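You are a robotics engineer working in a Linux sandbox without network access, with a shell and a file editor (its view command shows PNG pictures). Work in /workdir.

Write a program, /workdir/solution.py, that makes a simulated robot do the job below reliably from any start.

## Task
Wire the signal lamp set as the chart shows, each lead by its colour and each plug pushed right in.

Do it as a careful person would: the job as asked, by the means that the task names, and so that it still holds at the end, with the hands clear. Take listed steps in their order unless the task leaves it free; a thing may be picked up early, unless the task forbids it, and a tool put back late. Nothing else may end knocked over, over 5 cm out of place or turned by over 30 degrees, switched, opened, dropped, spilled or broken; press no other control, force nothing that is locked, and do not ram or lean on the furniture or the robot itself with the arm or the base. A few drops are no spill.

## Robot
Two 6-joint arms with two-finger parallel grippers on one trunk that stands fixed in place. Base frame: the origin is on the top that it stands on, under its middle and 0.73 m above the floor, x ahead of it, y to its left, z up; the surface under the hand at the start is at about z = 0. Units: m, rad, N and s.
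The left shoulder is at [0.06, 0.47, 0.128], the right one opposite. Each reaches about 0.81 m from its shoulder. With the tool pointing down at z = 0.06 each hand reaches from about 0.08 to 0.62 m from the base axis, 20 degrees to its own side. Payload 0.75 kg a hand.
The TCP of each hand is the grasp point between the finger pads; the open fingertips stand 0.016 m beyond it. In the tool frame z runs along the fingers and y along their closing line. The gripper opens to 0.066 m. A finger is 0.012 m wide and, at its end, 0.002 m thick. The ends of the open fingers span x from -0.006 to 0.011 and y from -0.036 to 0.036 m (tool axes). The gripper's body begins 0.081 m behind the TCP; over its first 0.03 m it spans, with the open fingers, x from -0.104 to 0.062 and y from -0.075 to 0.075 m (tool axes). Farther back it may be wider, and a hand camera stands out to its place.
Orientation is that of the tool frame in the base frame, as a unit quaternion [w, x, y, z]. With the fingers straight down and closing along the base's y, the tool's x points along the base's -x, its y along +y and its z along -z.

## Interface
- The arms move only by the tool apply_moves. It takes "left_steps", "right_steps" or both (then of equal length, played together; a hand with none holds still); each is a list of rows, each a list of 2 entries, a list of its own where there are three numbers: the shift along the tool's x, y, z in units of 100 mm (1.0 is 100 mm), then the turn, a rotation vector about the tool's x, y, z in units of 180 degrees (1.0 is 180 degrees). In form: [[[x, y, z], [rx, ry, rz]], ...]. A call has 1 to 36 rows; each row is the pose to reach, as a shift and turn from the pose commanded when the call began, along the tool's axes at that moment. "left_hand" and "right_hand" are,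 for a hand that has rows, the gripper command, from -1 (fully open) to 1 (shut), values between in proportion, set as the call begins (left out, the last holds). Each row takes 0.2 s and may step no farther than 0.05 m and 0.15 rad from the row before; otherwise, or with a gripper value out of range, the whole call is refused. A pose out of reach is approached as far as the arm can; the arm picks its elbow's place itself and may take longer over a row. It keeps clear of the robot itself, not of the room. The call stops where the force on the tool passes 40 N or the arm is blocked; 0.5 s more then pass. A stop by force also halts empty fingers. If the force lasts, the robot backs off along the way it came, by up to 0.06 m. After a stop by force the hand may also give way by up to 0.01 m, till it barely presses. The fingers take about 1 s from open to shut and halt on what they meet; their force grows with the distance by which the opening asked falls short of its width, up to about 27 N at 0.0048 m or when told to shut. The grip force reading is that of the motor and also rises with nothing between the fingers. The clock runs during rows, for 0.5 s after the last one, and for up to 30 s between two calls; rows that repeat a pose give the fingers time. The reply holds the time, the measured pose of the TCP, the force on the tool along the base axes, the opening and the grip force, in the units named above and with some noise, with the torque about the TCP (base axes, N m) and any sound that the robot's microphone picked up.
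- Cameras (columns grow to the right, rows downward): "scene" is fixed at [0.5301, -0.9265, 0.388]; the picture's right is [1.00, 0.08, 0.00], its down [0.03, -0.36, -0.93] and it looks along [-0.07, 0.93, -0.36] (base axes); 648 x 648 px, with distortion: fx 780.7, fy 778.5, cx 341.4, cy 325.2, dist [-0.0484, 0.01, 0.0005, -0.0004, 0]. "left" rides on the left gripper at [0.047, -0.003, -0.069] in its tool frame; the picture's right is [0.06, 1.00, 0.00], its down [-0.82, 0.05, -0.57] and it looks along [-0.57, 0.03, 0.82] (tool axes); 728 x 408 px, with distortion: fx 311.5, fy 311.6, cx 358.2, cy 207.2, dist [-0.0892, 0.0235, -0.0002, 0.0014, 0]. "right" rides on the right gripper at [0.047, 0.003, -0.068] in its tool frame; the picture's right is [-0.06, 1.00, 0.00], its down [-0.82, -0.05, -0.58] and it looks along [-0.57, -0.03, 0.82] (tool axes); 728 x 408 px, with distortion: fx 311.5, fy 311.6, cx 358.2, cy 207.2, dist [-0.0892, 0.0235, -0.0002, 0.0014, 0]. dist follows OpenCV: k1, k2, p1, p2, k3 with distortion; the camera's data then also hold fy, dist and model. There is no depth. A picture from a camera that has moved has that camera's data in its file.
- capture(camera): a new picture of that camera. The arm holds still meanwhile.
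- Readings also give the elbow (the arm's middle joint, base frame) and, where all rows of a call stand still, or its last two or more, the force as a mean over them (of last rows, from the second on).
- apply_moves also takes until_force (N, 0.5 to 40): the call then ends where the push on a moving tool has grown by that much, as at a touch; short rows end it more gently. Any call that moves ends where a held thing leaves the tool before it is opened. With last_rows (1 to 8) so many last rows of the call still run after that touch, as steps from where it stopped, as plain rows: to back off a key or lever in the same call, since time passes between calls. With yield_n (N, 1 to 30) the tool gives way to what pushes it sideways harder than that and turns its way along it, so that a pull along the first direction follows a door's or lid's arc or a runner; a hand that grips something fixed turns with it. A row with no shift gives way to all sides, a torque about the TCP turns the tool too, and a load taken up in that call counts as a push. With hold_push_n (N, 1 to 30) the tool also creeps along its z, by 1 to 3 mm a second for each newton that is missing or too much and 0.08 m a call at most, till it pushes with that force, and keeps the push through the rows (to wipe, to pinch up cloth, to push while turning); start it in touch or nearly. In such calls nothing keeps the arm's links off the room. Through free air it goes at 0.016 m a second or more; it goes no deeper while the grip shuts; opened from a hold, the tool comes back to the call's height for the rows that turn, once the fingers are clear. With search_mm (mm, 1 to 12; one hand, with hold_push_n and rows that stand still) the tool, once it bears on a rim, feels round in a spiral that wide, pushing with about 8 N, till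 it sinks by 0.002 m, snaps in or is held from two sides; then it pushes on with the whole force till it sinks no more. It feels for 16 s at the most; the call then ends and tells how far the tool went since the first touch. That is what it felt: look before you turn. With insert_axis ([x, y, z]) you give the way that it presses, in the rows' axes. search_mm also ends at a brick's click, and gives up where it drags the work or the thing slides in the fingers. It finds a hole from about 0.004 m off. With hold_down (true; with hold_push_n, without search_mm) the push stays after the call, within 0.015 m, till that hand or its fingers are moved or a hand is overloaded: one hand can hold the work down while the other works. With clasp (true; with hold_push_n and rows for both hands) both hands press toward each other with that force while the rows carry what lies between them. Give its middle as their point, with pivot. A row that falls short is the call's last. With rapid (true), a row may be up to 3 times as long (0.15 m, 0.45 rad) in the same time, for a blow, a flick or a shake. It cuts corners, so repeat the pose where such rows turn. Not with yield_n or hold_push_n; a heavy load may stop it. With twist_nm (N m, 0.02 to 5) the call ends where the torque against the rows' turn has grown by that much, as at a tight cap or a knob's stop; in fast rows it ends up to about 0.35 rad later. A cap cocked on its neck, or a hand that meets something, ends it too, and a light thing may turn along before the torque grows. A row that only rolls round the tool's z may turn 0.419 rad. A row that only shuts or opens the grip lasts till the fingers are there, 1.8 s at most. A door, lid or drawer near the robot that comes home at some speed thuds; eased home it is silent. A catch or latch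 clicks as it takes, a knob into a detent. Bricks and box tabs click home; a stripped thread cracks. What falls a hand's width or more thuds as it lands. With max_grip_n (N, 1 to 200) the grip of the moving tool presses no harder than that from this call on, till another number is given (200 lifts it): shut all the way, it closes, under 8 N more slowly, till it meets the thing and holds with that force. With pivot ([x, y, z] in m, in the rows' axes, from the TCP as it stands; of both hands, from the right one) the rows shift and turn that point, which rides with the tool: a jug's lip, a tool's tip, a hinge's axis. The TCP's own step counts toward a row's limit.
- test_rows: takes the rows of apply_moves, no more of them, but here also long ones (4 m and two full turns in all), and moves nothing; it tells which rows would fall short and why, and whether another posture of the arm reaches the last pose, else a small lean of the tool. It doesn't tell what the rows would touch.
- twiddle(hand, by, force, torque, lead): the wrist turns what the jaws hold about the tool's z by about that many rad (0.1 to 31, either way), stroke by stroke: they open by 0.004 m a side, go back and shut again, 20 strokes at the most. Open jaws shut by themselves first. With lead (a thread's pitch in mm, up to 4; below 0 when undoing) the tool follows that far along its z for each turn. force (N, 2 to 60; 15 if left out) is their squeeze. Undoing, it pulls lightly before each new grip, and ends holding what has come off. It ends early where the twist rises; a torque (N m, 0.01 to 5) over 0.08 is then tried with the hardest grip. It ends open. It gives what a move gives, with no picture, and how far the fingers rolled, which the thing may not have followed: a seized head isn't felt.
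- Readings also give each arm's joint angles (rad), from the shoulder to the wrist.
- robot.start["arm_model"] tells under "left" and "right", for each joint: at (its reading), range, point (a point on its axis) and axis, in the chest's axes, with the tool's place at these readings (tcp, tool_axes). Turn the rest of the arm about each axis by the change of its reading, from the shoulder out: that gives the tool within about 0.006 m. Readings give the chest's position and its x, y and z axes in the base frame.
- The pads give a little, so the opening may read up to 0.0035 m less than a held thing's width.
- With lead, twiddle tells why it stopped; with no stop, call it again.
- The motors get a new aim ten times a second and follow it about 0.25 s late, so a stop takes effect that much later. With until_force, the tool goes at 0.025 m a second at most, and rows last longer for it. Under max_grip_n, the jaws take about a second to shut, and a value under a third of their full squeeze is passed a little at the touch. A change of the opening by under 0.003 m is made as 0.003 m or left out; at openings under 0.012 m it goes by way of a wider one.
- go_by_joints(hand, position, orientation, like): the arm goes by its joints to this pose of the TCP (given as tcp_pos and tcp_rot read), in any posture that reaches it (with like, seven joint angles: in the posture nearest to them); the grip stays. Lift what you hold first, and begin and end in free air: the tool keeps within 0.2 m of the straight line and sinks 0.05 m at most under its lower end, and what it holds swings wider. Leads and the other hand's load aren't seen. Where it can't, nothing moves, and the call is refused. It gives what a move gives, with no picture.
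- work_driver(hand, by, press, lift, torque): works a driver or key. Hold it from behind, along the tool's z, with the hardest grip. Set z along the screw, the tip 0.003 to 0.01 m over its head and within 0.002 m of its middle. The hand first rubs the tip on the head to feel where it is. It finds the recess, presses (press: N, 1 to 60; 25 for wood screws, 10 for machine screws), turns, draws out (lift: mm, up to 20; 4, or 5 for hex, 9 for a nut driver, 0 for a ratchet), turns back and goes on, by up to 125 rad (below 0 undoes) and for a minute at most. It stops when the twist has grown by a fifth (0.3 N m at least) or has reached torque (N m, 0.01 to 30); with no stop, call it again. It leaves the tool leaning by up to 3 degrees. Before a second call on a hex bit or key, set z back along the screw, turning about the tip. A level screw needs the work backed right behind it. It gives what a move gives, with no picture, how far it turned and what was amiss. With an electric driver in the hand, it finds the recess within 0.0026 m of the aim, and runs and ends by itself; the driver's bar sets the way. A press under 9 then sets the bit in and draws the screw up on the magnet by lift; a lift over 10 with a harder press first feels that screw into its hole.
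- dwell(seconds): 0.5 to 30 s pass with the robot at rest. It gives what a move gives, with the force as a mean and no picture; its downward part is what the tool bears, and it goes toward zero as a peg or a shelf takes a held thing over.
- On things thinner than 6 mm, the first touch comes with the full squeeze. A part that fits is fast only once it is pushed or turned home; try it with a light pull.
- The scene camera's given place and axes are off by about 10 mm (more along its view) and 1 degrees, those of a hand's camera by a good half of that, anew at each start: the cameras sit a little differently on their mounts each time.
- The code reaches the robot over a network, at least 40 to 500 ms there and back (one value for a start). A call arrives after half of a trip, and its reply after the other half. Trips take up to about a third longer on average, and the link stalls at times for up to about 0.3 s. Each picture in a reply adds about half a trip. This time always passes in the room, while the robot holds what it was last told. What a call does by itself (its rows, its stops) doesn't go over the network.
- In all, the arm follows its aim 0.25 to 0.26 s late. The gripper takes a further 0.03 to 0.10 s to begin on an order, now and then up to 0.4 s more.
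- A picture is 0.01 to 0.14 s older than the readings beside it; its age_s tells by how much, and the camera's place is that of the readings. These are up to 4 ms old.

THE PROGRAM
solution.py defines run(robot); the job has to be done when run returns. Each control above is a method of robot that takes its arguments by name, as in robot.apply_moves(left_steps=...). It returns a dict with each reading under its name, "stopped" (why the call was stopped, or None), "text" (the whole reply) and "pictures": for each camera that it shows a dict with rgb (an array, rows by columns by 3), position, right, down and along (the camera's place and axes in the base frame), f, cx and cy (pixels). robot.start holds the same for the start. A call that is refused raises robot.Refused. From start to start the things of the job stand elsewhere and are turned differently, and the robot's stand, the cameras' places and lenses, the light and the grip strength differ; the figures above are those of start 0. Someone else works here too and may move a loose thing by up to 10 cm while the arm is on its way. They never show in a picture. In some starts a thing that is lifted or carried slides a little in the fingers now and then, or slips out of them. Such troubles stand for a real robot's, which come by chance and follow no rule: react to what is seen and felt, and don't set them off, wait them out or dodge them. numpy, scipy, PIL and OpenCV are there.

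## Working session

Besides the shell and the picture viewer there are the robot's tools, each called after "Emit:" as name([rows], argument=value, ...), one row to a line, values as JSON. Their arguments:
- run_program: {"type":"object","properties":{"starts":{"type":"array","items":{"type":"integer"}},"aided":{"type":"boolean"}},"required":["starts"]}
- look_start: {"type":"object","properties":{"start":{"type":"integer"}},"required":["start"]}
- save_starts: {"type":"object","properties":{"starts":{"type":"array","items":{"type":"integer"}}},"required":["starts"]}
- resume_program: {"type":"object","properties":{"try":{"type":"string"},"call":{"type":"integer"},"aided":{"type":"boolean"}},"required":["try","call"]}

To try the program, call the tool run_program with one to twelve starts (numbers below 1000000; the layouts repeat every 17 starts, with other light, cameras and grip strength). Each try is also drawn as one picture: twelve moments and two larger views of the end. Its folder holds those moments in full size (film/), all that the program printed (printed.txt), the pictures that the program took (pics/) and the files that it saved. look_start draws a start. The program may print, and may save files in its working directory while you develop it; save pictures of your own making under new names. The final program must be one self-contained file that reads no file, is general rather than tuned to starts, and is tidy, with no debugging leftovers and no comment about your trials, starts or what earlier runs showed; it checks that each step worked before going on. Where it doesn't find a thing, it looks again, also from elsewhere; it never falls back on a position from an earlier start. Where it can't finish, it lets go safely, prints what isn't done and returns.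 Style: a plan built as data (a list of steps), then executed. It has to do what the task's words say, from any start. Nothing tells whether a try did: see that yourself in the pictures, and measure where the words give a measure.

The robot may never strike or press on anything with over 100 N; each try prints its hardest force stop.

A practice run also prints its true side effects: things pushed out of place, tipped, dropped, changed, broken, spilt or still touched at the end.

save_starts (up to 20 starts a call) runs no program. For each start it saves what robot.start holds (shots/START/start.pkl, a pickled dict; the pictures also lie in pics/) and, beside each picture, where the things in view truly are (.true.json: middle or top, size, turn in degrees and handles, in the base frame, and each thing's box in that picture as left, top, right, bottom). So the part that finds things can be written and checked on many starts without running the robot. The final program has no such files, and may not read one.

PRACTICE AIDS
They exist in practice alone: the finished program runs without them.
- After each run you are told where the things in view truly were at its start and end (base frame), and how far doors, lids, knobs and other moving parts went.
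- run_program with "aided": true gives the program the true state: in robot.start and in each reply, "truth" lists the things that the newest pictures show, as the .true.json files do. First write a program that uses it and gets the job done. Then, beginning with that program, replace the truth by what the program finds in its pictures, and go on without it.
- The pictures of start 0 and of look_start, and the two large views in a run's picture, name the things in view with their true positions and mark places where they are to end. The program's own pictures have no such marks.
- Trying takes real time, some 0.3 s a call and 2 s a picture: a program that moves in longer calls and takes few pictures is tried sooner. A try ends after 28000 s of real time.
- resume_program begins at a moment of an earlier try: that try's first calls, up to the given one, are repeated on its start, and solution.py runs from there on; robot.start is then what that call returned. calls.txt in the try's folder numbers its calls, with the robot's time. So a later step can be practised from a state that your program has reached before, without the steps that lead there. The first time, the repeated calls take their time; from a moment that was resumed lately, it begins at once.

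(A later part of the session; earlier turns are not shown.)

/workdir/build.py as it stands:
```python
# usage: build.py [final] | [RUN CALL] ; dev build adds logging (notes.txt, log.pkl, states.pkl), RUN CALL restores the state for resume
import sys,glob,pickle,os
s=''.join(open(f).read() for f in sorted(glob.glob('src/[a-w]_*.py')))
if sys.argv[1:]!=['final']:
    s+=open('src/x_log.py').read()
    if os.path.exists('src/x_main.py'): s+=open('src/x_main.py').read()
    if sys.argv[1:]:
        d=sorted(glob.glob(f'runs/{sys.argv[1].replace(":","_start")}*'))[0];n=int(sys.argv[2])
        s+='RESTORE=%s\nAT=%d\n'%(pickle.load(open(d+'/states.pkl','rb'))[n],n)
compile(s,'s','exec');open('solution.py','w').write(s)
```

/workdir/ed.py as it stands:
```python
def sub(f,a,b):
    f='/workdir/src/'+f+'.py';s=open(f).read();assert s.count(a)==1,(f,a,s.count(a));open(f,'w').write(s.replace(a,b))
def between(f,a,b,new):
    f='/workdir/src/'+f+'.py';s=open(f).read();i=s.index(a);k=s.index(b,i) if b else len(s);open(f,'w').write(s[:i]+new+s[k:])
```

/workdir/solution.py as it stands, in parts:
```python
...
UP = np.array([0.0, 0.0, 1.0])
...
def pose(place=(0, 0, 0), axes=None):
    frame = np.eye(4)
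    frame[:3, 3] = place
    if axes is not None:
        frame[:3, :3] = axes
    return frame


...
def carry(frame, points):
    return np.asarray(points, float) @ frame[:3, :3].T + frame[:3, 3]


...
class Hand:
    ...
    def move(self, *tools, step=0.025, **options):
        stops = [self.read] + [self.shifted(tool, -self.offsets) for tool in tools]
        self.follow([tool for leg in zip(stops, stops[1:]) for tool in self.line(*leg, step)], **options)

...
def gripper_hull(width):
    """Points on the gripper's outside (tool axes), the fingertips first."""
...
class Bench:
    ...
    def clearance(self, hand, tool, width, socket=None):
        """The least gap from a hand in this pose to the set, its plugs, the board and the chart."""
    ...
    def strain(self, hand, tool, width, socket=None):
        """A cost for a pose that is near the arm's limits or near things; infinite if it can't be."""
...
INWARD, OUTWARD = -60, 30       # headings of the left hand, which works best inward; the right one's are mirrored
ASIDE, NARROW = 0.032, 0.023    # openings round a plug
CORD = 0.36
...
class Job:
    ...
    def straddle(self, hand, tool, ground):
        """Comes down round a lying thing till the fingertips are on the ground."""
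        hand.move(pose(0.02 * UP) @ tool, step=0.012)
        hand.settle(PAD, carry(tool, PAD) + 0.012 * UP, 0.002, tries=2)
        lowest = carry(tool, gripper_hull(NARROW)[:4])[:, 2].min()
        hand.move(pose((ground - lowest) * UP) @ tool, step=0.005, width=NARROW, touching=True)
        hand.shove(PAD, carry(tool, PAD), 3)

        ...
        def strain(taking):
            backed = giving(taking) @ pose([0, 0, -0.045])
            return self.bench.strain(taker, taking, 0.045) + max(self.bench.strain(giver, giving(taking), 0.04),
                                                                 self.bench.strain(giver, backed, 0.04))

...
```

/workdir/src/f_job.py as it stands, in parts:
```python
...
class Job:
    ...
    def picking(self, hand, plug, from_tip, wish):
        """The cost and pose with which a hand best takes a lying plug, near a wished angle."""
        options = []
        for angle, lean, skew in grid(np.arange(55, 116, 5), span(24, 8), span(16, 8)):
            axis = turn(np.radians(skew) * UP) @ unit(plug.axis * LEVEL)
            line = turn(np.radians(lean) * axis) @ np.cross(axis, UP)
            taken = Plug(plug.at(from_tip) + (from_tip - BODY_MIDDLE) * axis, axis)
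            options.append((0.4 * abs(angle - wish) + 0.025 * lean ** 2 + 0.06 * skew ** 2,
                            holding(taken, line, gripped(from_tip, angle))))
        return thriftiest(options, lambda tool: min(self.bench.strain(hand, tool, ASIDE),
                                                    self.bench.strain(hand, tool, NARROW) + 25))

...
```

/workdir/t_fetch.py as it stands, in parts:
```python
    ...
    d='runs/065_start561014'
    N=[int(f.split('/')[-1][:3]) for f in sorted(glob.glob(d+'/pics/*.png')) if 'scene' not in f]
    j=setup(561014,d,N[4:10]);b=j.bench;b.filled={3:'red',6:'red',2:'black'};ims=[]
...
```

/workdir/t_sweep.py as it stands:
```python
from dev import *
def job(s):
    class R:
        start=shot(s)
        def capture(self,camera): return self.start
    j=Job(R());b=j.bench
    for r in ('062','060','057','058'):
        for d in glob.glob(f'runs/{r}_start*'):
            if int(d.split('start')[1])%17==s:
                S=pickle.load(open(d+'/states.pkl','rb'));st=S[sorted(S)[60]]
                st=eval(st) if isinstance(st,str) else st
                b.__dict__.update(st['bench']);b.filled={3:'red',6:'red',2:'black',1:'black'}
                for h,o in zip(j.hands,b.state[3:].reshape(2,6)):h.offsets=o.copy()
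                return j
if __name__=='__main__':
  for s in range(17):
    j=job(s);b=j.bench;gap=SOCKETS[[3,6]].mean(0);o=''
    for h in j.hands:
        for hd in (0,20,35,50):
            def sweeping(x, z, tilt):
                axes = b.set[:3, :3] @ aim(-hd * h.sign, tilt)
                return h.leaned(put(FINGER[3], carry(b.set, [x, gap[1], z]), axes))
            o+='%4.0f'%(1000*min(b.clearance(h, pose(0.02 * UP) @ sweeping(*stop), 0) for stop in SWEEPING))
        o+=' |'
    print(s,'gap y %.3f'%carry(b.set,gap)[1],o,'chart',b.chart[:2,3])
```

```bash
cd /workdir && python - <<'E'
import sys
sys.path.insert(0,'/workdir')
from ed import *
sub('f_job','self.bench.strain(hand, tool, NARROW) + 25))','self.bench.strain(hand, tool, TIGHT) + 30))')
sub('f_job','ASIDE, NARROW = 0.032, 0.023    # openings round a plug','ASIDE, NARROW, TIGHT = 0.032, 0.023, 0.017      # openings round a plug')
sub('f_job','''        hand.move(pose((ground - lowest) * UP) @ tool, step=0.005, width=NARROW, touching=True)
''','''        hand.move(pose((ground - lowest) * UP) @ tool, step=0.005, width=width, touching=True)
''')
sub('f_job','''        lowest = carry(tool, gripper_hull(NARROW)[:4])[:, 2].min()
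''','''        width = NARROW if self.bench.clearance(hand, tool, ASIDE) > 0 else TIGHT
        lowest = carry(tool, gripper_hull(width)[:4])[:, 2].min()
''')
E
python t_fetch.py | grep -A1 '^[0-9]'; python build.py; cat > old/x_inject.py <<'E'
_init2=Job.__init__
def init2(j,r):
    _init2(j,r);j.bench.filled.update(FILLED);j.home.update(FILLED)
Job.__init__=init2
E
cat old/x_inject.py >> solution.py; echo "FILLED={3:'red',6:'red',2:'black'};UNTIL=1" >> solution.py; sed -n '224,240p' runs/065_start561014/calls.txt | tr '\n' ';'; echo;  sed -n '264,275p' runs/065_start374012/calls.txt | tr '\n' ';'
```

```text
7 True;10 True;12 True;16 True;19 True;21 True;[ 0.4361 -0.0228 -0.0435]
240 [(array([0.0967, 0.1452, 0.0163]), np.float64(0.76))]
 pick [np.float64(83.75376075946798), inf]
--
242 [(array([0.099 , 0.15  , 0.0138]), np.float64(0.84))]
 pick [np.float64(104.31117095034074), inf]
--
260 [(array([0.0989, 0.1504, 0.0159]), np.float64(0.83))]
 pick [np.float64(81.93337324571276), inf]
--
609 [(array([0.1022, 0.1471, 0.0156]), np.float64(0.79))]
 pick [np.float64(91.14877504549294), inf]
224 466.6 s apply_moves;225 466.6 s capture;226 475.9 s apply_moves;227 478.1 s apply_moves;228 479.7 s apply_moves;229 481.7 s apply_moves;230 483.1 s apply_moves;231 484.2 s apply_moves;232 485.4 s apply_moves;233 486.6 s apply_moves;234 487.9 s apply_moves;235 489.7 s apply_moves;236 491.7 s apply_moves;237 491.7 s capture;238 501.2 s apply_moves;239 501.2 s capture;240 505.0 s apply_moves;
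264 564.4 s apply_moves;265 564.5 s capture;266 566.1 s apply_moves;267 566.3 s capture;268 568.7 s apply_moves;269 570.8 s apply_moves;270 572.8 s apply_moves;271 574.1 s apply_moves;272 575.4 s apply_moves;273 576.7 s apply_moves;274 578.0 s apply_moves;275 578.1 s capture;
```

Emit:
resume_program(try="065_start561014", call=236)

```text
start 561014: the program ran to its end; ended at 505 s after 6 calls; force stops 0; side effects: none; picture: runs/066_start561014/film.png
truly, at the start (base frame, m): red lead middle [0.427, -0.287, 0.012]; red plug middle [0.54, -0.321, 0.015], turned 87.0 degrees; red plug middle [0.543, -0.265, 0.015], turned 87.0 degrees; yellow lead middle [0.48, 0.351, 0.012]; yellow plug middle [0.594, 0.317, 0.015], turned 87.0 degrees; yellow plug middle [0.597, 0.373, 0.015], turned 87.0 degrees; blue lead middle [0.445, -0.398, 0.012]; blue plug middle [0.559, -0.432, 0.015], turned 87.0 degrees; blue plug middle [0.562, -0.376, 0.015], turned 87.0 degrees; black lead middle [0.45, 0.242, 0.012]; black plug middle [0.563, 0.208, 0.015], turned 87.0 degrees; black plug middle [0.566, 0.264, 0.015], turned 87.0 degrees; wiring chart middle [0.189, -0.049, 0.133], turned 89.0 degrees; signal lamp set middle [0.432, -0.022, 0.049], turned 87.0 degrees; signal project board middle [0.517, -0.027, 0.005], turned 87.0 degrees
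truly, at the end (base frame, m): red lead middle [0.504, 0.047, 0.054]; red plug middle [0.488, 0.098, 0.049], turned -137.0 degrees; red plug middle [0.481, -0.05, 0.049], turned -17.0 degrees; yellow lead middle [0.48, 0.351, 0.012]; yellow plug middle [0.593, 0.311, 0.015], turned 80.0 degrees; yellow plug middle [0.597, 0.373, 0.015], turned 87.0 degrees; blue lead middle [0.445, -0.398, 0.012]; blue plug middle [0.559, -0.432, 0.015], turned 87.0 degrees; blue plug middle [0.562, -0.376, 0.015], turned 87.0 degrees; black lead middle [0.443, 0.01, 0.079]; black plug middle [0.478, -0.097, 0.049], turned 163.0 degrees; black plug middle [0.533, 0.124, 0.026], turned 175.0 degrees; signal lamp set middle [0.432, -0.022, 0.049], turned 87.0 degrees; wiring chart middle [0.189, -0.049, 0.133], turned 89.0 degrees; signal project board middle [0.517, -0.027, 0.005], turned 87.0 degrees
still held: 'NoneType' object is not subscriptable
ast):
  File "solution.py", line 2016, in w
    try: return f(j,*a)
                ~^^^^^^
  File "solution.py", line 1858, in recover
    seated = [self.bench.seated(socket).at(0) for socket in self.bench.filled]
              ~~~~~~~~~~~~~~~~~^^^^^^^^
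  File "solution.py", line 1021, in seated
    return Plug(self.socket(index) + (BODY_MIDDLE + gap) * UP, -UP)
                ~~~~~~~~~~~^^^^^^^
  File "solution.py", line 1017, in socket
    return carry(self.set, SOCKETS[index])
  File "solution.py", line 69, in carry
    return np.asarray(points, float) @ frame[:3, :3].T + frame[:3, 3]
                                       ~~~~~^^^^^^^^
TypeError: 'NoneType' object is not subscriptable

Trying to take the hands away: 'NoneType' object is not subscriptable
ast):
  File "solution.py", line 2016, in w
    try: return f(j,*a)
                ~^^^^^^
  File "solution.py", line 1858, in recover
    seated = [self.bench.seated(socket).at(0) for socket in self.bench.filled]
              ~~~~~~~~~~~~~~~~~^^^^^^^^
  File "solution.py", line 1021, in seated
    return Plug(self.socket(index) + (BODY_MIDDLE + gap) * UP, -UP)
                ~~~~~~~~~~~^^^^^^^
  File "solution.py", line 1017, in socket
    return carry(self.set, SOCKETS[index])
  File "solution.py", line 69, in carry
    return np.asarray(points, float) @ frame[:3, :3].T + frame[:3, 3]
                                       ~~~~~^^^^^^^^
TypeError: 'NoneType' object is not subscriptable

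Trying to take the hands away: 'NoneType' object is not subscriptable
ast):
  File "solution.py", line 2016, in w
    try: return f(j,*a)
                ~^^^^^^
  File "solution.py", line 1858, in recover
    seated = [self.bench.seated(socket).at(0) for socket in self.bench.filled]
              ~~~~~~~~~~~~~~~~~^^^^^^^^
  File "solution.py", line 1021, in seated
    return Plug(self.socket(index) + (BODY_MIDDLE + gap) * UP, -UP)
                ~~~~~~~~~~~^^^^^^^
  File "solution.py", line 1017, in socket
    return carry(self.set, SOCKETS[index])
  File "solution.py", line 69, in carry
    return np.asarray(points, float) @ frame[:3, :3].T + frame[:3, 3]
                                       ~~~~~^^^^^^^^
TypeError: 'NoneType' object is not subscriptable

Trying to take the hands away: 'NoneType' object is not subscriptable
NOT DONE: lay down what is still held
NOT DONE: take the hands away
NOT DONE: the set is not fully wired
home {2, 3, 6} filled 3 pics 3
```

Emit:
resume_program(try="064_start284024", call=261)

```text
start 284024: the program ran to its end; ended at 547 s after 5 calls; force stops 0; side effects: sg black lead b is still touched; picture: runs/067_start284024/film.png
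truly, at the start (base frame, m): red lead middle [0.506, -0.294, 0.012]; red plug middle [0.624, -0.304, 0.015], turned 99.0 degrees; red plug middle [0.615, -0.249, 0.015], turned 98.0 degrees; yellow lead middle [0.431, 0.342, 0.012]; yellow plug middle [0.549, 0.332, 0.015], turned 99.0 degrees; yellow plug middle [0.54, 0.387, 0.015], turned 98.0 degrees; blue lead middle [0.547, -0.399, 0.012]; blue plug middle [0.665, -0.409, 0.015], turned 99.0 degrees; blue plug middle [0.656, -0.354, 0.015], turned 98.0 degrees; black lead middle [0.422, 0.23, 0.012]; black plug middle [0.54, 0.219, 0.015], turned 99.0 degrees; black plug middle [0.532, 0.274, 0.015], turned 98.0 degrees; wiring chart middle [0.211, -0.088, 0.133], turned 89.0 degrees; signal lamp set middle [0.458, -0.033, 0.049], turned 99.0 degrees; signal project board middle [0.542, -0.02, 0.005], turned 99.0 degrees
truly, at the end (base frame, m): red lead middle [0.513, -0.004, 0.066]; red plug middle [0.489, 0.096, 0.049], turned 26.0 degrees; red plug middle [0.511, -0.05, 0.049], turned -13.0 degrees; yellow lead middle [0.431, 0.342, 0.012]; yellow plug middle [0.549, 0.332, 0.015], turned 99.0 degrees; yellow plug middle [0.54, 0.387, 0.015], turned 98.0 degrees; blue lead middle [0.547, -0.399, 0.012]; blue plug middle [0.665, -0.409, 0.015], turned 99.0 degrees; blue plug middle [0.656, -0.354, 0.015], turned 98.0 degrees; black lead middle [0.485, -0.257, 0.152]; black plug middle [0.518, -0.098, 0.049], turned 158.0 degrees; black plug middle [0.414, -0.416, 0.214], turned -70.0 degrees; signal lamp set middle [0.458, -0.033, 0.049], turned 99.0 degrees; signal project board middle [0.542, -0.02, 0.005], turned 99.0 degrees; wiring chart middle [0.211, -0.088, 0.133], turned 89.0 degrees
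still held: 'NoneType' object is not subscriptable
ast):
  File "solution.py", line 2016, in w
    try: return f(j,*a)
                ~^^^^^^
  File "solution.py", line 1858, in recover
    seated = [self.bench.seated(socket).at(0) for socket in self.bench.filled]
              ~~~~~~~~~~~~~~~~~^^^^^^^^
  File "solution.py", line 1021, in seated
    return Plug(self.socket(index) + (BODY_MIDDLE + gap) * UP, -UP)
                ~~~~~~~~~~~^^^^^^^
  File "solution.py", line 1017, in socket
    return carry(self.set, SOCKETS[index])
  File "solution.py", line 69, in carry
    return np.asarray(points, float) @ frame[:3, :3].T + frame[:3, 3]
                                       ~~~~~^^^^^^^^
TypeError: 'NoneType' object is not subscriptable

Trying to take the hands away: 'NoneType' object is not subscriptable
ast):
  File "solution.py", line 2016, in w
    try: return f(j,*a)
                ~^^^^^^
  File "solution.py", line 1858, in recover
    seated = [self.bench.seated(socket).at(0) for socket in self.bench.filled]
              ~~~~~~~~~~~~~~~~~^^^^^^^^
  File "solution.py", line 1021, in seated
    return Plug(self.socket(index) + (BODY_MIDDLE + gap) * UP, -UP)
                ~~~~~~~~~~~^^^^^^^
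  File "solution.py", line 1017, in socket
    return carry(self.set, SOCKETS[index])
  File "solution.py", line 69, in carry
    return np.asarray(points, float) @ frame[:3, :3].T + frame[:3, 3]
                                       ~~~~~^^^^^^^^
TypeError: 'NoneType' object is not subscriptable

Trying to take the hands away: 'NoneType' object is not subscriptable
ast):
  File "solution.py", line 2016, in w
    try: return f(j,*a)
                ~^^^^^^
  File "solution.py", line 1858, in recover
    seated = [self.bench.seated(socket).at(0) for socket in self.bench.filled]
              ~~~~~~~~~~~~~~~~~^^^^^^^^
  File "solution.py", line 1021, in seated
    return Plug(self.socket(index) + (BODY_MIDDLE + gap) * UP, -UP)
                ~~~~~~~~~~~^^^^^^^
  File "solution.py", line 1017, in socket
    return carry(self.set, SOCKETS[index])
  File "solution.py", line 69, in carry
    return np.asarray(points, float) @ frame[:3, :3].T + frame[:3, 3]
                                       ~~~~~^^^^^^^^
TypeError: 'NoneType' object is not subscriptable

Trying to take the hands away: 'NoneType' object is not subscriptable
NOT DONE: lay down what is still held
NOT DONE: take the hands away
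NOT DONE: the set is not fully wired
home {2, 3, 6} filled 3 pics 3
```

```bash
cd /workdir && cat > callof.py <<'E'
# callof.py RUN:start pic.. : call numbers of the captures behind a final build's pictures
import sys,glob,os
d=glob.glob('runs/'+sys.argv[1].replace(':','_start'))[0]
P=[os.path.basename(f)[:-4] for f in sorted(glob.glob(d+'/pics/*.png')) if not os.path.basename(f).startswith('000')]
C=[int(l.split()[0]) for l in open(d+'/calls.txt') if 'capture' in l]
print(len(P),len(C),[(p,c) for p,c in zip(P,C) if str(int(p.split('_')[0])) in sys.argv[2:]])
E
python callof.py 064:284024 245 264 273 281; python callof.py 065:374012 272 273;  python callof.py 065:561014 226 238
cat > old/x_inject.py <<'E'
_rc=Job.read_chart
def rc(j):
    _rc(j);j.bench.filled.update(FILLED);j.home.update(FILLED)
Job.read_chart=rc
E
python build.py; cat old/x_inject.py >> solution.py; echo "FILLED={3:'red',6:'red',2:'black'};UNTIL=1" >> solution.py
```

```text
159 159 [('245_scene', 210), ('264_scene', 228), ('273_right', 236), ('281_right', 244)]
113 113 [('272_scene', 235), ('273_scene', 236)]
204 204 [('226_right', 193), ('238_scene', 204)]
```

Emit:
resume_program(try="065_start561014", call=236)

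```text
start 561014: the program ran to its end; ended at 808 s after 135 calls; force stops 0; side effects: none; picture: runs/068_start561014/film.png
truly, at the start (base frame, m): red lead middle [0.427, -0.287, 0.012]; red plug middle [0.54, -0.321, 0.015], turned 87.0 degrees; red plug middle [0.543, -0.265, 0.015], turned 87.0 degrees; yellow lead middle [0.48, 0.351, 0.012]; yellow plug middle [0.594, 0.317, 0.015], turned 87.0 degrees; yellow plug middle [0.597, 0.373, 0.015], turned 87.0 degrees; blue lead middle [0.445, -0.398, 0.012]; blue plug middle [0.559, -0.432, 0.015], turned 87.0 degrees; blue plug middle [0.562, -0.376, 0.015], turned 87.0 degrees; black lead middle [0.45, 0.242, 0.012]; black plug middle [0.563, 0.208, 0.015], turned 87.0 degrees; black plug middle [0.566, 0.264, 0.015], turned 87.0 degrees; wiring chart middle [0.189, -0.049, 0.133], turned 89.0 degrees; signal lamp set middle [0.432, -0.022, 0.049], turned 87.0 degrees; signal project board middle [0.517, -0.027, 0.005], turned 87.0 degrees
truly, at the end (base frame, m): red lead middle [0.499, 0.05, 0.053]; red plug middle [0.48, 0.101, 0.049], turned -136.0 degrees; red plug middle [0.476, -0.047, 0.049], turned -15.0 degrees; yellow lead middle [0.48, 0.351, 0.012]; yellow plug middle [0.593, 0.311, 0.015], turned 80.0 degrees; yellow plug middle [0.597, 0.373, 0.015], turned 87.0 degrees; blue lead middle [0.445, -0.398, 0.012]; blue plug middle [0.559, -0.432, 0.015], turned 87.0 degrees; blue plug middle [0.562, -0.376, 0.015], turned 87.0 degrees; black lead middle [0.443, -0.099, 0.146]; black plug middle [0.475, -0.095, 0.049], turned 163.0 degrees; black plug middle [0.474, -0.145, 0.049], turned 154.0 degrees; signal lamp set middle [0.427, -0.021, 0.049], turned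 89.0 degrees
                                               ^^^^^^^^^^^^^^^^^^^
<run_path>.Abort: done

home {1, 2, 3, 6} filled 4 pics 37
```

```bash
cd /workdir && grep -v -E "face|   off" runs/068_start561014/notes.txt | sed -n '30,150p' | cut -c1-150 | grep -E "==|pick |PIC|held|grip |!!|black"
```

```text
== 21 make_upright red 6
== 21 plug_in red 6
== 21 push_home red 6
== 21 sweep 2
== 21 pick black 2
== 21 make_upright black 2
== 21 plug_in black 2
== 21 push_home black 2
== 21 pick black 1
22 PIC 9 scene work_through/pick/come_over/choose_plug/seek/scene
    black [ 93 122  16] h81 s0.72
24 PIC 10 left work_through/pick/come_over/choose_plug/seek/board_views
    black [ 99 147  14] h87 s0.81
26 PIC 11 left work_through/pick/come_over/choose_plug/fetch/board_views
33 l work_through/pick/come_over/choose_plug/fetch/grip 1 [0.5399, 0.115, 0.0206] F [8.6, -2.2, 9.5] w 0.0112 16
35 l work_through/pick/come_over/choose_plug/fetch/grip 1 [0.5396, 0.1151, 0.0208] F [-3.5, 2.9, 8.5] w 0.0118 5
36 l work_through/pick/come_over/choose_plug/fetch/grip 1 [0.5394, 0.1166, 0.0221] F [-2.2, 3.1, 11.3] w 0.0301 0
38 PIC 12 scene work_through/pick/come_over/choose_plug/seek/scene
40 PIC 13 left work_through/pick/come_over/choose_plug/seek/board_views
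    black [96 98 14] h-99 s0.60
42 PIC 14 left work_through/pick/come_over/choose_plug/seek/board_views
    black [111 142  16] h84 s0.45
45 PIC 15 right work_through/pick/come_over/choose_plug/seek/board_views
48 PIC 16 left work_through/pick/come_over/choose_plug/seek/board_views
    black [ 94 108  16] h83 s0.57
51 PIC 17 right work_through/pick/come_over/choose_plug/seek/board_views
    black [111 150  17] h89 s0.53
54 PIC 18 left work_through/pick/come_over/choose_plug/fetch/board_views
56 PIC 19 left work_through/pick/come_over/choose_plug/fetch/board_views
62 l work_through/pick/come_over/choose_plug/fetch/grip 1 [0.539, 0.1196, 0.0205] F [-1.0, 0.1, 3.9] w 0.0112 14
64 l work_through/pick/come_over/choose_plug/fetch/grip 1 [0.539, 0.1196, 0.0204] F [-2.5, 0.6, 5.4] w 0.0112 13
65 l work_through/pick/come_over/choose_plug/fetch/grip 1 [0.5343, 0.12, 0.022] F [-7.7, 5.6, 11.7] w 0.0288 0
67 PIC 20 scene work_through/pick/come_over/choose_plug/seek/scene
69 PIC 21 left work_through/pick/come_over/choose_plug/seek/follow_set/overlook
71 PIC 22 left work_through/pick/come_over/choose_plug/seek/board_views
    black [ 97 104  14] h78 s0.63
73 PIC 23 left work_through/pick/come_over/choose_plug/seek/board_views
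    black [95 98 17] h83 s0.57
76 PIC 24 right work_through/pick/come_over/choose_plug/seek/board_views
79 PIC 25 left work_through/pick/come_over/choose_plug/seek/board_views
    black [111 143  16] h90 s0.37
82 PIC 26 right work_through/pick/come_over/choose_plug/seek/board_views
    black [114 133  16] h-77 s0.36
   pick left 0.0225 q [-31.  25.  35. -25.  73.  77.] lean 0
85 PIC 27 left work_through/pick/come_over
    black [109 142  19] h82 s0.41
87 PIC 28 left work_through/pick/come_over
92 l work_through/pick/grip 1 [0.5438, 0.1357, 0.0245] F [-2.2, 2.3, 3.4] w 0.0109 31
93 l work_through/pick 5 [0.5429, 0.1376, 0.092] F [2.7, -1.6, -1.6] w 0.0109 31
94 PIC 29 left work_through/pick/check_grip
   held 22.5@114 d0.0 s0.00 -> 22.5@114 d0.0 s0.00
   grip None tilt 90 tip [116.4 181.9  85.8]
== 94 make_upright black 1
96 PIC 30 left work_through/make_upright/hand_over/check_grip
   held 22.5@114 d0.0 s0.00 -> 14.7@98 d-4.8 s0.90
   grip None tilt 30 tip [164.9  57.2  96.1]
98 PIC 31 right work_through/make_upright/hand_over
101 r work_through/make_upright/hand_over/grip 1 [0.5724, 0.0153, 0.1379] F [-8.2, -6.3, -0.1] w 0.0109 31
102 l work_through/make_upright/hand_over/let_go/grip 1 [0.5801, 0.038, 0.1013] F [1.2, -0.8, 1.4] w 0.04 0
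107 PIC 32 right work_through/make_upright/hand_over/check_grip
   held 40.4@30 d-0.0 s0.00 -> 43.6@29 d0.3 s1.00
   grip None tilt 30 tip [166.4  57.9  94.1]
== 108 plug_in black 1
```

Emit:
resume_program(try="064_start284024", call=228)

```text
start 284024: the program ran to its end; ended at 686 s after 109 calls; force stops 0; side effects: none; picture: runs/069_start284024/film.png
truly, at the start (base frame, m): red lead middle [0.506, -0.294, 0.012]; red plug middle [0.624, -0.304, 0.015], turned 99.0 degrees; red plug middle [0.615, -0.249, 0.015], turned 98.0 degrees; yellow lead middle [0.431, 0.342, 0.012]; yellow plug middle [0.549, 0.332, 0.015], turned 99.0 degrees; yellow plug middle [0.54, 0.387, 0.015], turned 98.0 degrees; blue lead middle [0.547, -0.399, 0.012]; blue plug middle [0.665, -0.409, 0.015], turned 99.0 degrees; blue plug middle [0.656, -0.354, 0.015], turned 98.0 degrees; black lead middle [0.422, 0.23, 0.012]; black plug middle [0.54, 0.219, 0.015], turned 99.0 degrees; black plug middle [0.532, 0.274, 0.015], turned 98.0 degrees; wiring chart middle [0.211, -0.088, 0.133], turned 89.0 degrees; signal lamp set middle [0.458, -0.033, 0.049], turned 99.0 degrees; signal project board middle [0.542, -0.02, 0.005], turned 99.0 degrees
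truly, at the end (base frame, m): red lead middle [0.513, -0.004, 0.066]; red plug middle [0.489, 0.096, 0.049], turned 27.0 degrees; red plug middle [0.511, -0.05, 0.049], turned -12.0 degrees; yellow lead middle [0.431, 0.342, 0.012]; yellow plug middle [0.549, 0.332, 0.015], turned 99.0 degrees; yellow plug middle [0.54, 0.387, 0.015], turned 98.0 degrees; blue lead middle [0.547, -0.399, 0.012]; blue plug middle [0.665, -0.409, 0.015], turned 99.0 degrees; blue plug middle [0.656, -0.354, 0.015], turned 98.0 degrees; black lead middle [0.501, -0.17, 0.078]; black plug middle [0.518, -0.098, 0.049], turned 157.0 degrees; black plug middle [0.525, -0.147, 0.049], turned 98.0 degrees; wiring chart middle [0.211, -0.088, 0.133], turned 89.0 degrees; signal lamp set middle [0.458, -0.033, 0.049], turned 99.0 degrees
                                               ^^^^^^^^^^^^^^^^^^^
<run_path>.Abort: done

home {1, 2, 3, 6} filled 4 pics 27
```

```bash
cd /workdir && ls && wc -l src/*.py snap/final063.py && diff -r snap/src063 src
```

```text
ba.py
build.py
callof.py
dev.py
ed.py
entries.pkl
entries.py
face.pkl
fing.py
flagged.py
mkset.py
notes.py
old
over.py
picks.py
pics
pics.py
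raw.py
runs
scenes.py
setpath.py
shots
show.py
snap
solution.py
src
start0
strip.py
t1.py
t_again.py
t_angle.py
t_ba.py
t_back.py
t_back2.py
t_back3.py
t_chart.py
t_chart2.py
t_chart3.py
t_cord.py
t_cord2.py
t_cord3.py
t_cview.py
t_cview2.py
t_cview3.py
t_depth.py
t_dots.py
t_face.py
t_fetch.py
t_fric.py
t_hand.py
t_hard.py
t_held.py
t_home.py
t_hover.py
t_kin.py
t_lay.py
t_lays.py
t_lean.py
t_lean2.py
t_lean3.py
t_lying.py
t_mask.py
t_meet.py
t_near.py
t_pay.py
t_plug.py
t_push.py
t_reach.py
t_ring.py
t_scene.py
t_sleeve.py
t_stands.py
t_sweep.py
t_swing.py
t_time.py
t_wide.py
tab.py
tops.py
v
z3.py
zoom.py
   270 src/a_base.py
   221 src/b_see.py
   298 src/c_plug.py
   190 src/d_hand.py
   127 src/e_bench.py
   825 src/f_job.py
   109 src/x_log.py
    16 src/x_main.py
  1924 snap/final063.py
  3980 total
diff -r snap/src063/c_plug.py src/c_plug.py
189c189
<     """Short straight pieces of a cord of a colour, as if they lay at a height."""
---
>     """Short straight pieces of a cord of a colour, as if they lay at a height. Another cord's shadow is none."""
190a191,192
>     for other in set(COLOURS) - {colour, "black"}:
>         scores -= sample(cv2.dilate(likenesses(view, other)[0], disc(6)), view.project(middles)).round()
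diff -r snap/src063/f_job.py src/f_job.py
13c13
< ASIDE, NARROW = 0.032, 0.023    # openings round a plug
---
> ASIDE, NARROW, TIGHT = 0.032, 0.023, 0.017      # openings round a plug
230c230,231
<         return thriftiest(options, lambda tool: self.bench.strain(hand, tool, ASIDE))
---
>         return thriftiest(options, lambda tool: min(self.bench.strain(hand, tool, ASIDE),
>                                                     self.bench.strain(hand, tool, TIGHT) + 30))
257,269c258,268
<         hand = self.hands[int(carry(bench.set, gap)[1] < 0)]
< 
<         def sweeping(x, z, tilt):
<             axes = bench.set[:3, :3] @ aim(-20 * hand.sign, tilt)
<             return hand.leaned(put(FINGER[3], carry(bench.set, [x, gap[1], z]), axes))
< 
<         if min(bench.clearance(hand, pose(0.02 * UP) @ sweeping(*stop), 0) for stop in SWEEPING) > 0.005:
<             self.park(self.other(hand))
<             hand.travel(sweeping(*SWEEPING[0]), width=0.002)
<             bench.observe(hand, hand.look())
<             hand.move(*(sweeping(*stop) for stop in SWEEPING), step=0.006)
<             hand.move(hand.raised(hand.tool, 0.12))
<             bench.loosen(0.001)
---
>         for hand in sorted(self.hands, key=lambda hand: -hand.sign * carry(bench.set, gap)[1]):
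>             way = [hand.leaned(bench.set @ put(FINGER[3], [x, gap[1], z], aim(-20 * hand.sign, tilt)))
>                    for x, z, tilt in SWEEPING]
>             if min(bench.clearance(hand, pose(0.02 * UP) @ tool, 0) for tool in way) > 0.005:
>                 self.park(self.other(hand))
>                 hand.travel(way[0], width=0.002)
>                 bench.observe(hand, hand.look())
>                 hand.move(*way, step=0.006)
>                 hand.move(hand.raised(hand.tool, 0.12))
>                 bench.loosen(0.001)
>                 return
281,282c280,282
<         lowest = carry(tool, gripper_hull(NARROW)[:4])[:, 2].min()
<         hand.move(pose((ground - lowest) * UP) @ tool, step=0.005, width=NARROW, touching=True)
---
>         width = NARROW if self.bench.clearance(hand, tool, ASIDE) > 0 else TIGHT
>         lowest = carry(tool, gripper_hull(width)[:4])[:, 2].min()
>         hand.move(pose((ground - lowest) * UP) @ tool, step=0.005, width=width, touching=True)
384,385c384,385
<     def free_spot(self, hand, colour, poses, wish):
<         """The poses that a hand needs, at the best place on the board and near a wished heading."""
---
>     def free_spot(self, hand, colour, poses, wish, insist=False, room=0.0):
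>         """The poses that a hand needs, at the best place on the board with room to the set, near a wished heading."""
391a392
>             cost += 60 * (outside(np.array([x, y]), [[0, 0]], SET_HALF) < room)
394c395
<                 options.append((cost + 0.05 * off + 0.01 * max(off - 60, 0) ** 2, (spot, heading)))
---
>                 options.append((cost + (0.5 if insist else 0.05) * off + 0.01 * max(off - 60, 0) ** 2, (spot, heading)))
439,440c440,444
<     def lay_down(self, hand, colour, turned=True):
<         """Lays the held plug on the board, turned to suit this hand or pointing about as it does."""
---
>     def lay_down(self, hand, colour, turned=True, again=False):
>         """Lays the held plug on the board, turned to suit this hand or pointing about as it does.
> 
>         Its cord may draw it aside and turn it back, so one that is laid down again is turned all the way.
>         """
446c450
<         tool = self.free_spot(hand, colour, poses, wish)[0]
---
>         tool = self.free_spot(hand, colour, poses, wish, insist=turned and again, room=0.035)[0]
537c541
<         swung = False
---
>         swung = laid = False
554c558,559
<                 self.lay_down(hand, colour, turned=suits)
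---
>                 self.lay_down(hand, colour, turned=suits, again=laid)
>                 laid = True
diff -r snap/src063/x_main.py src/x_main.py
3c3
<     if RESTORE and job.wiring and (step in SURVEY or step.arguments and step.arguments[1] in job.home):return True
---
>     if RESTORE and job.wiring and (step in SURVEY or step.arguments and step.arguments[-1] in job.home):return True
```

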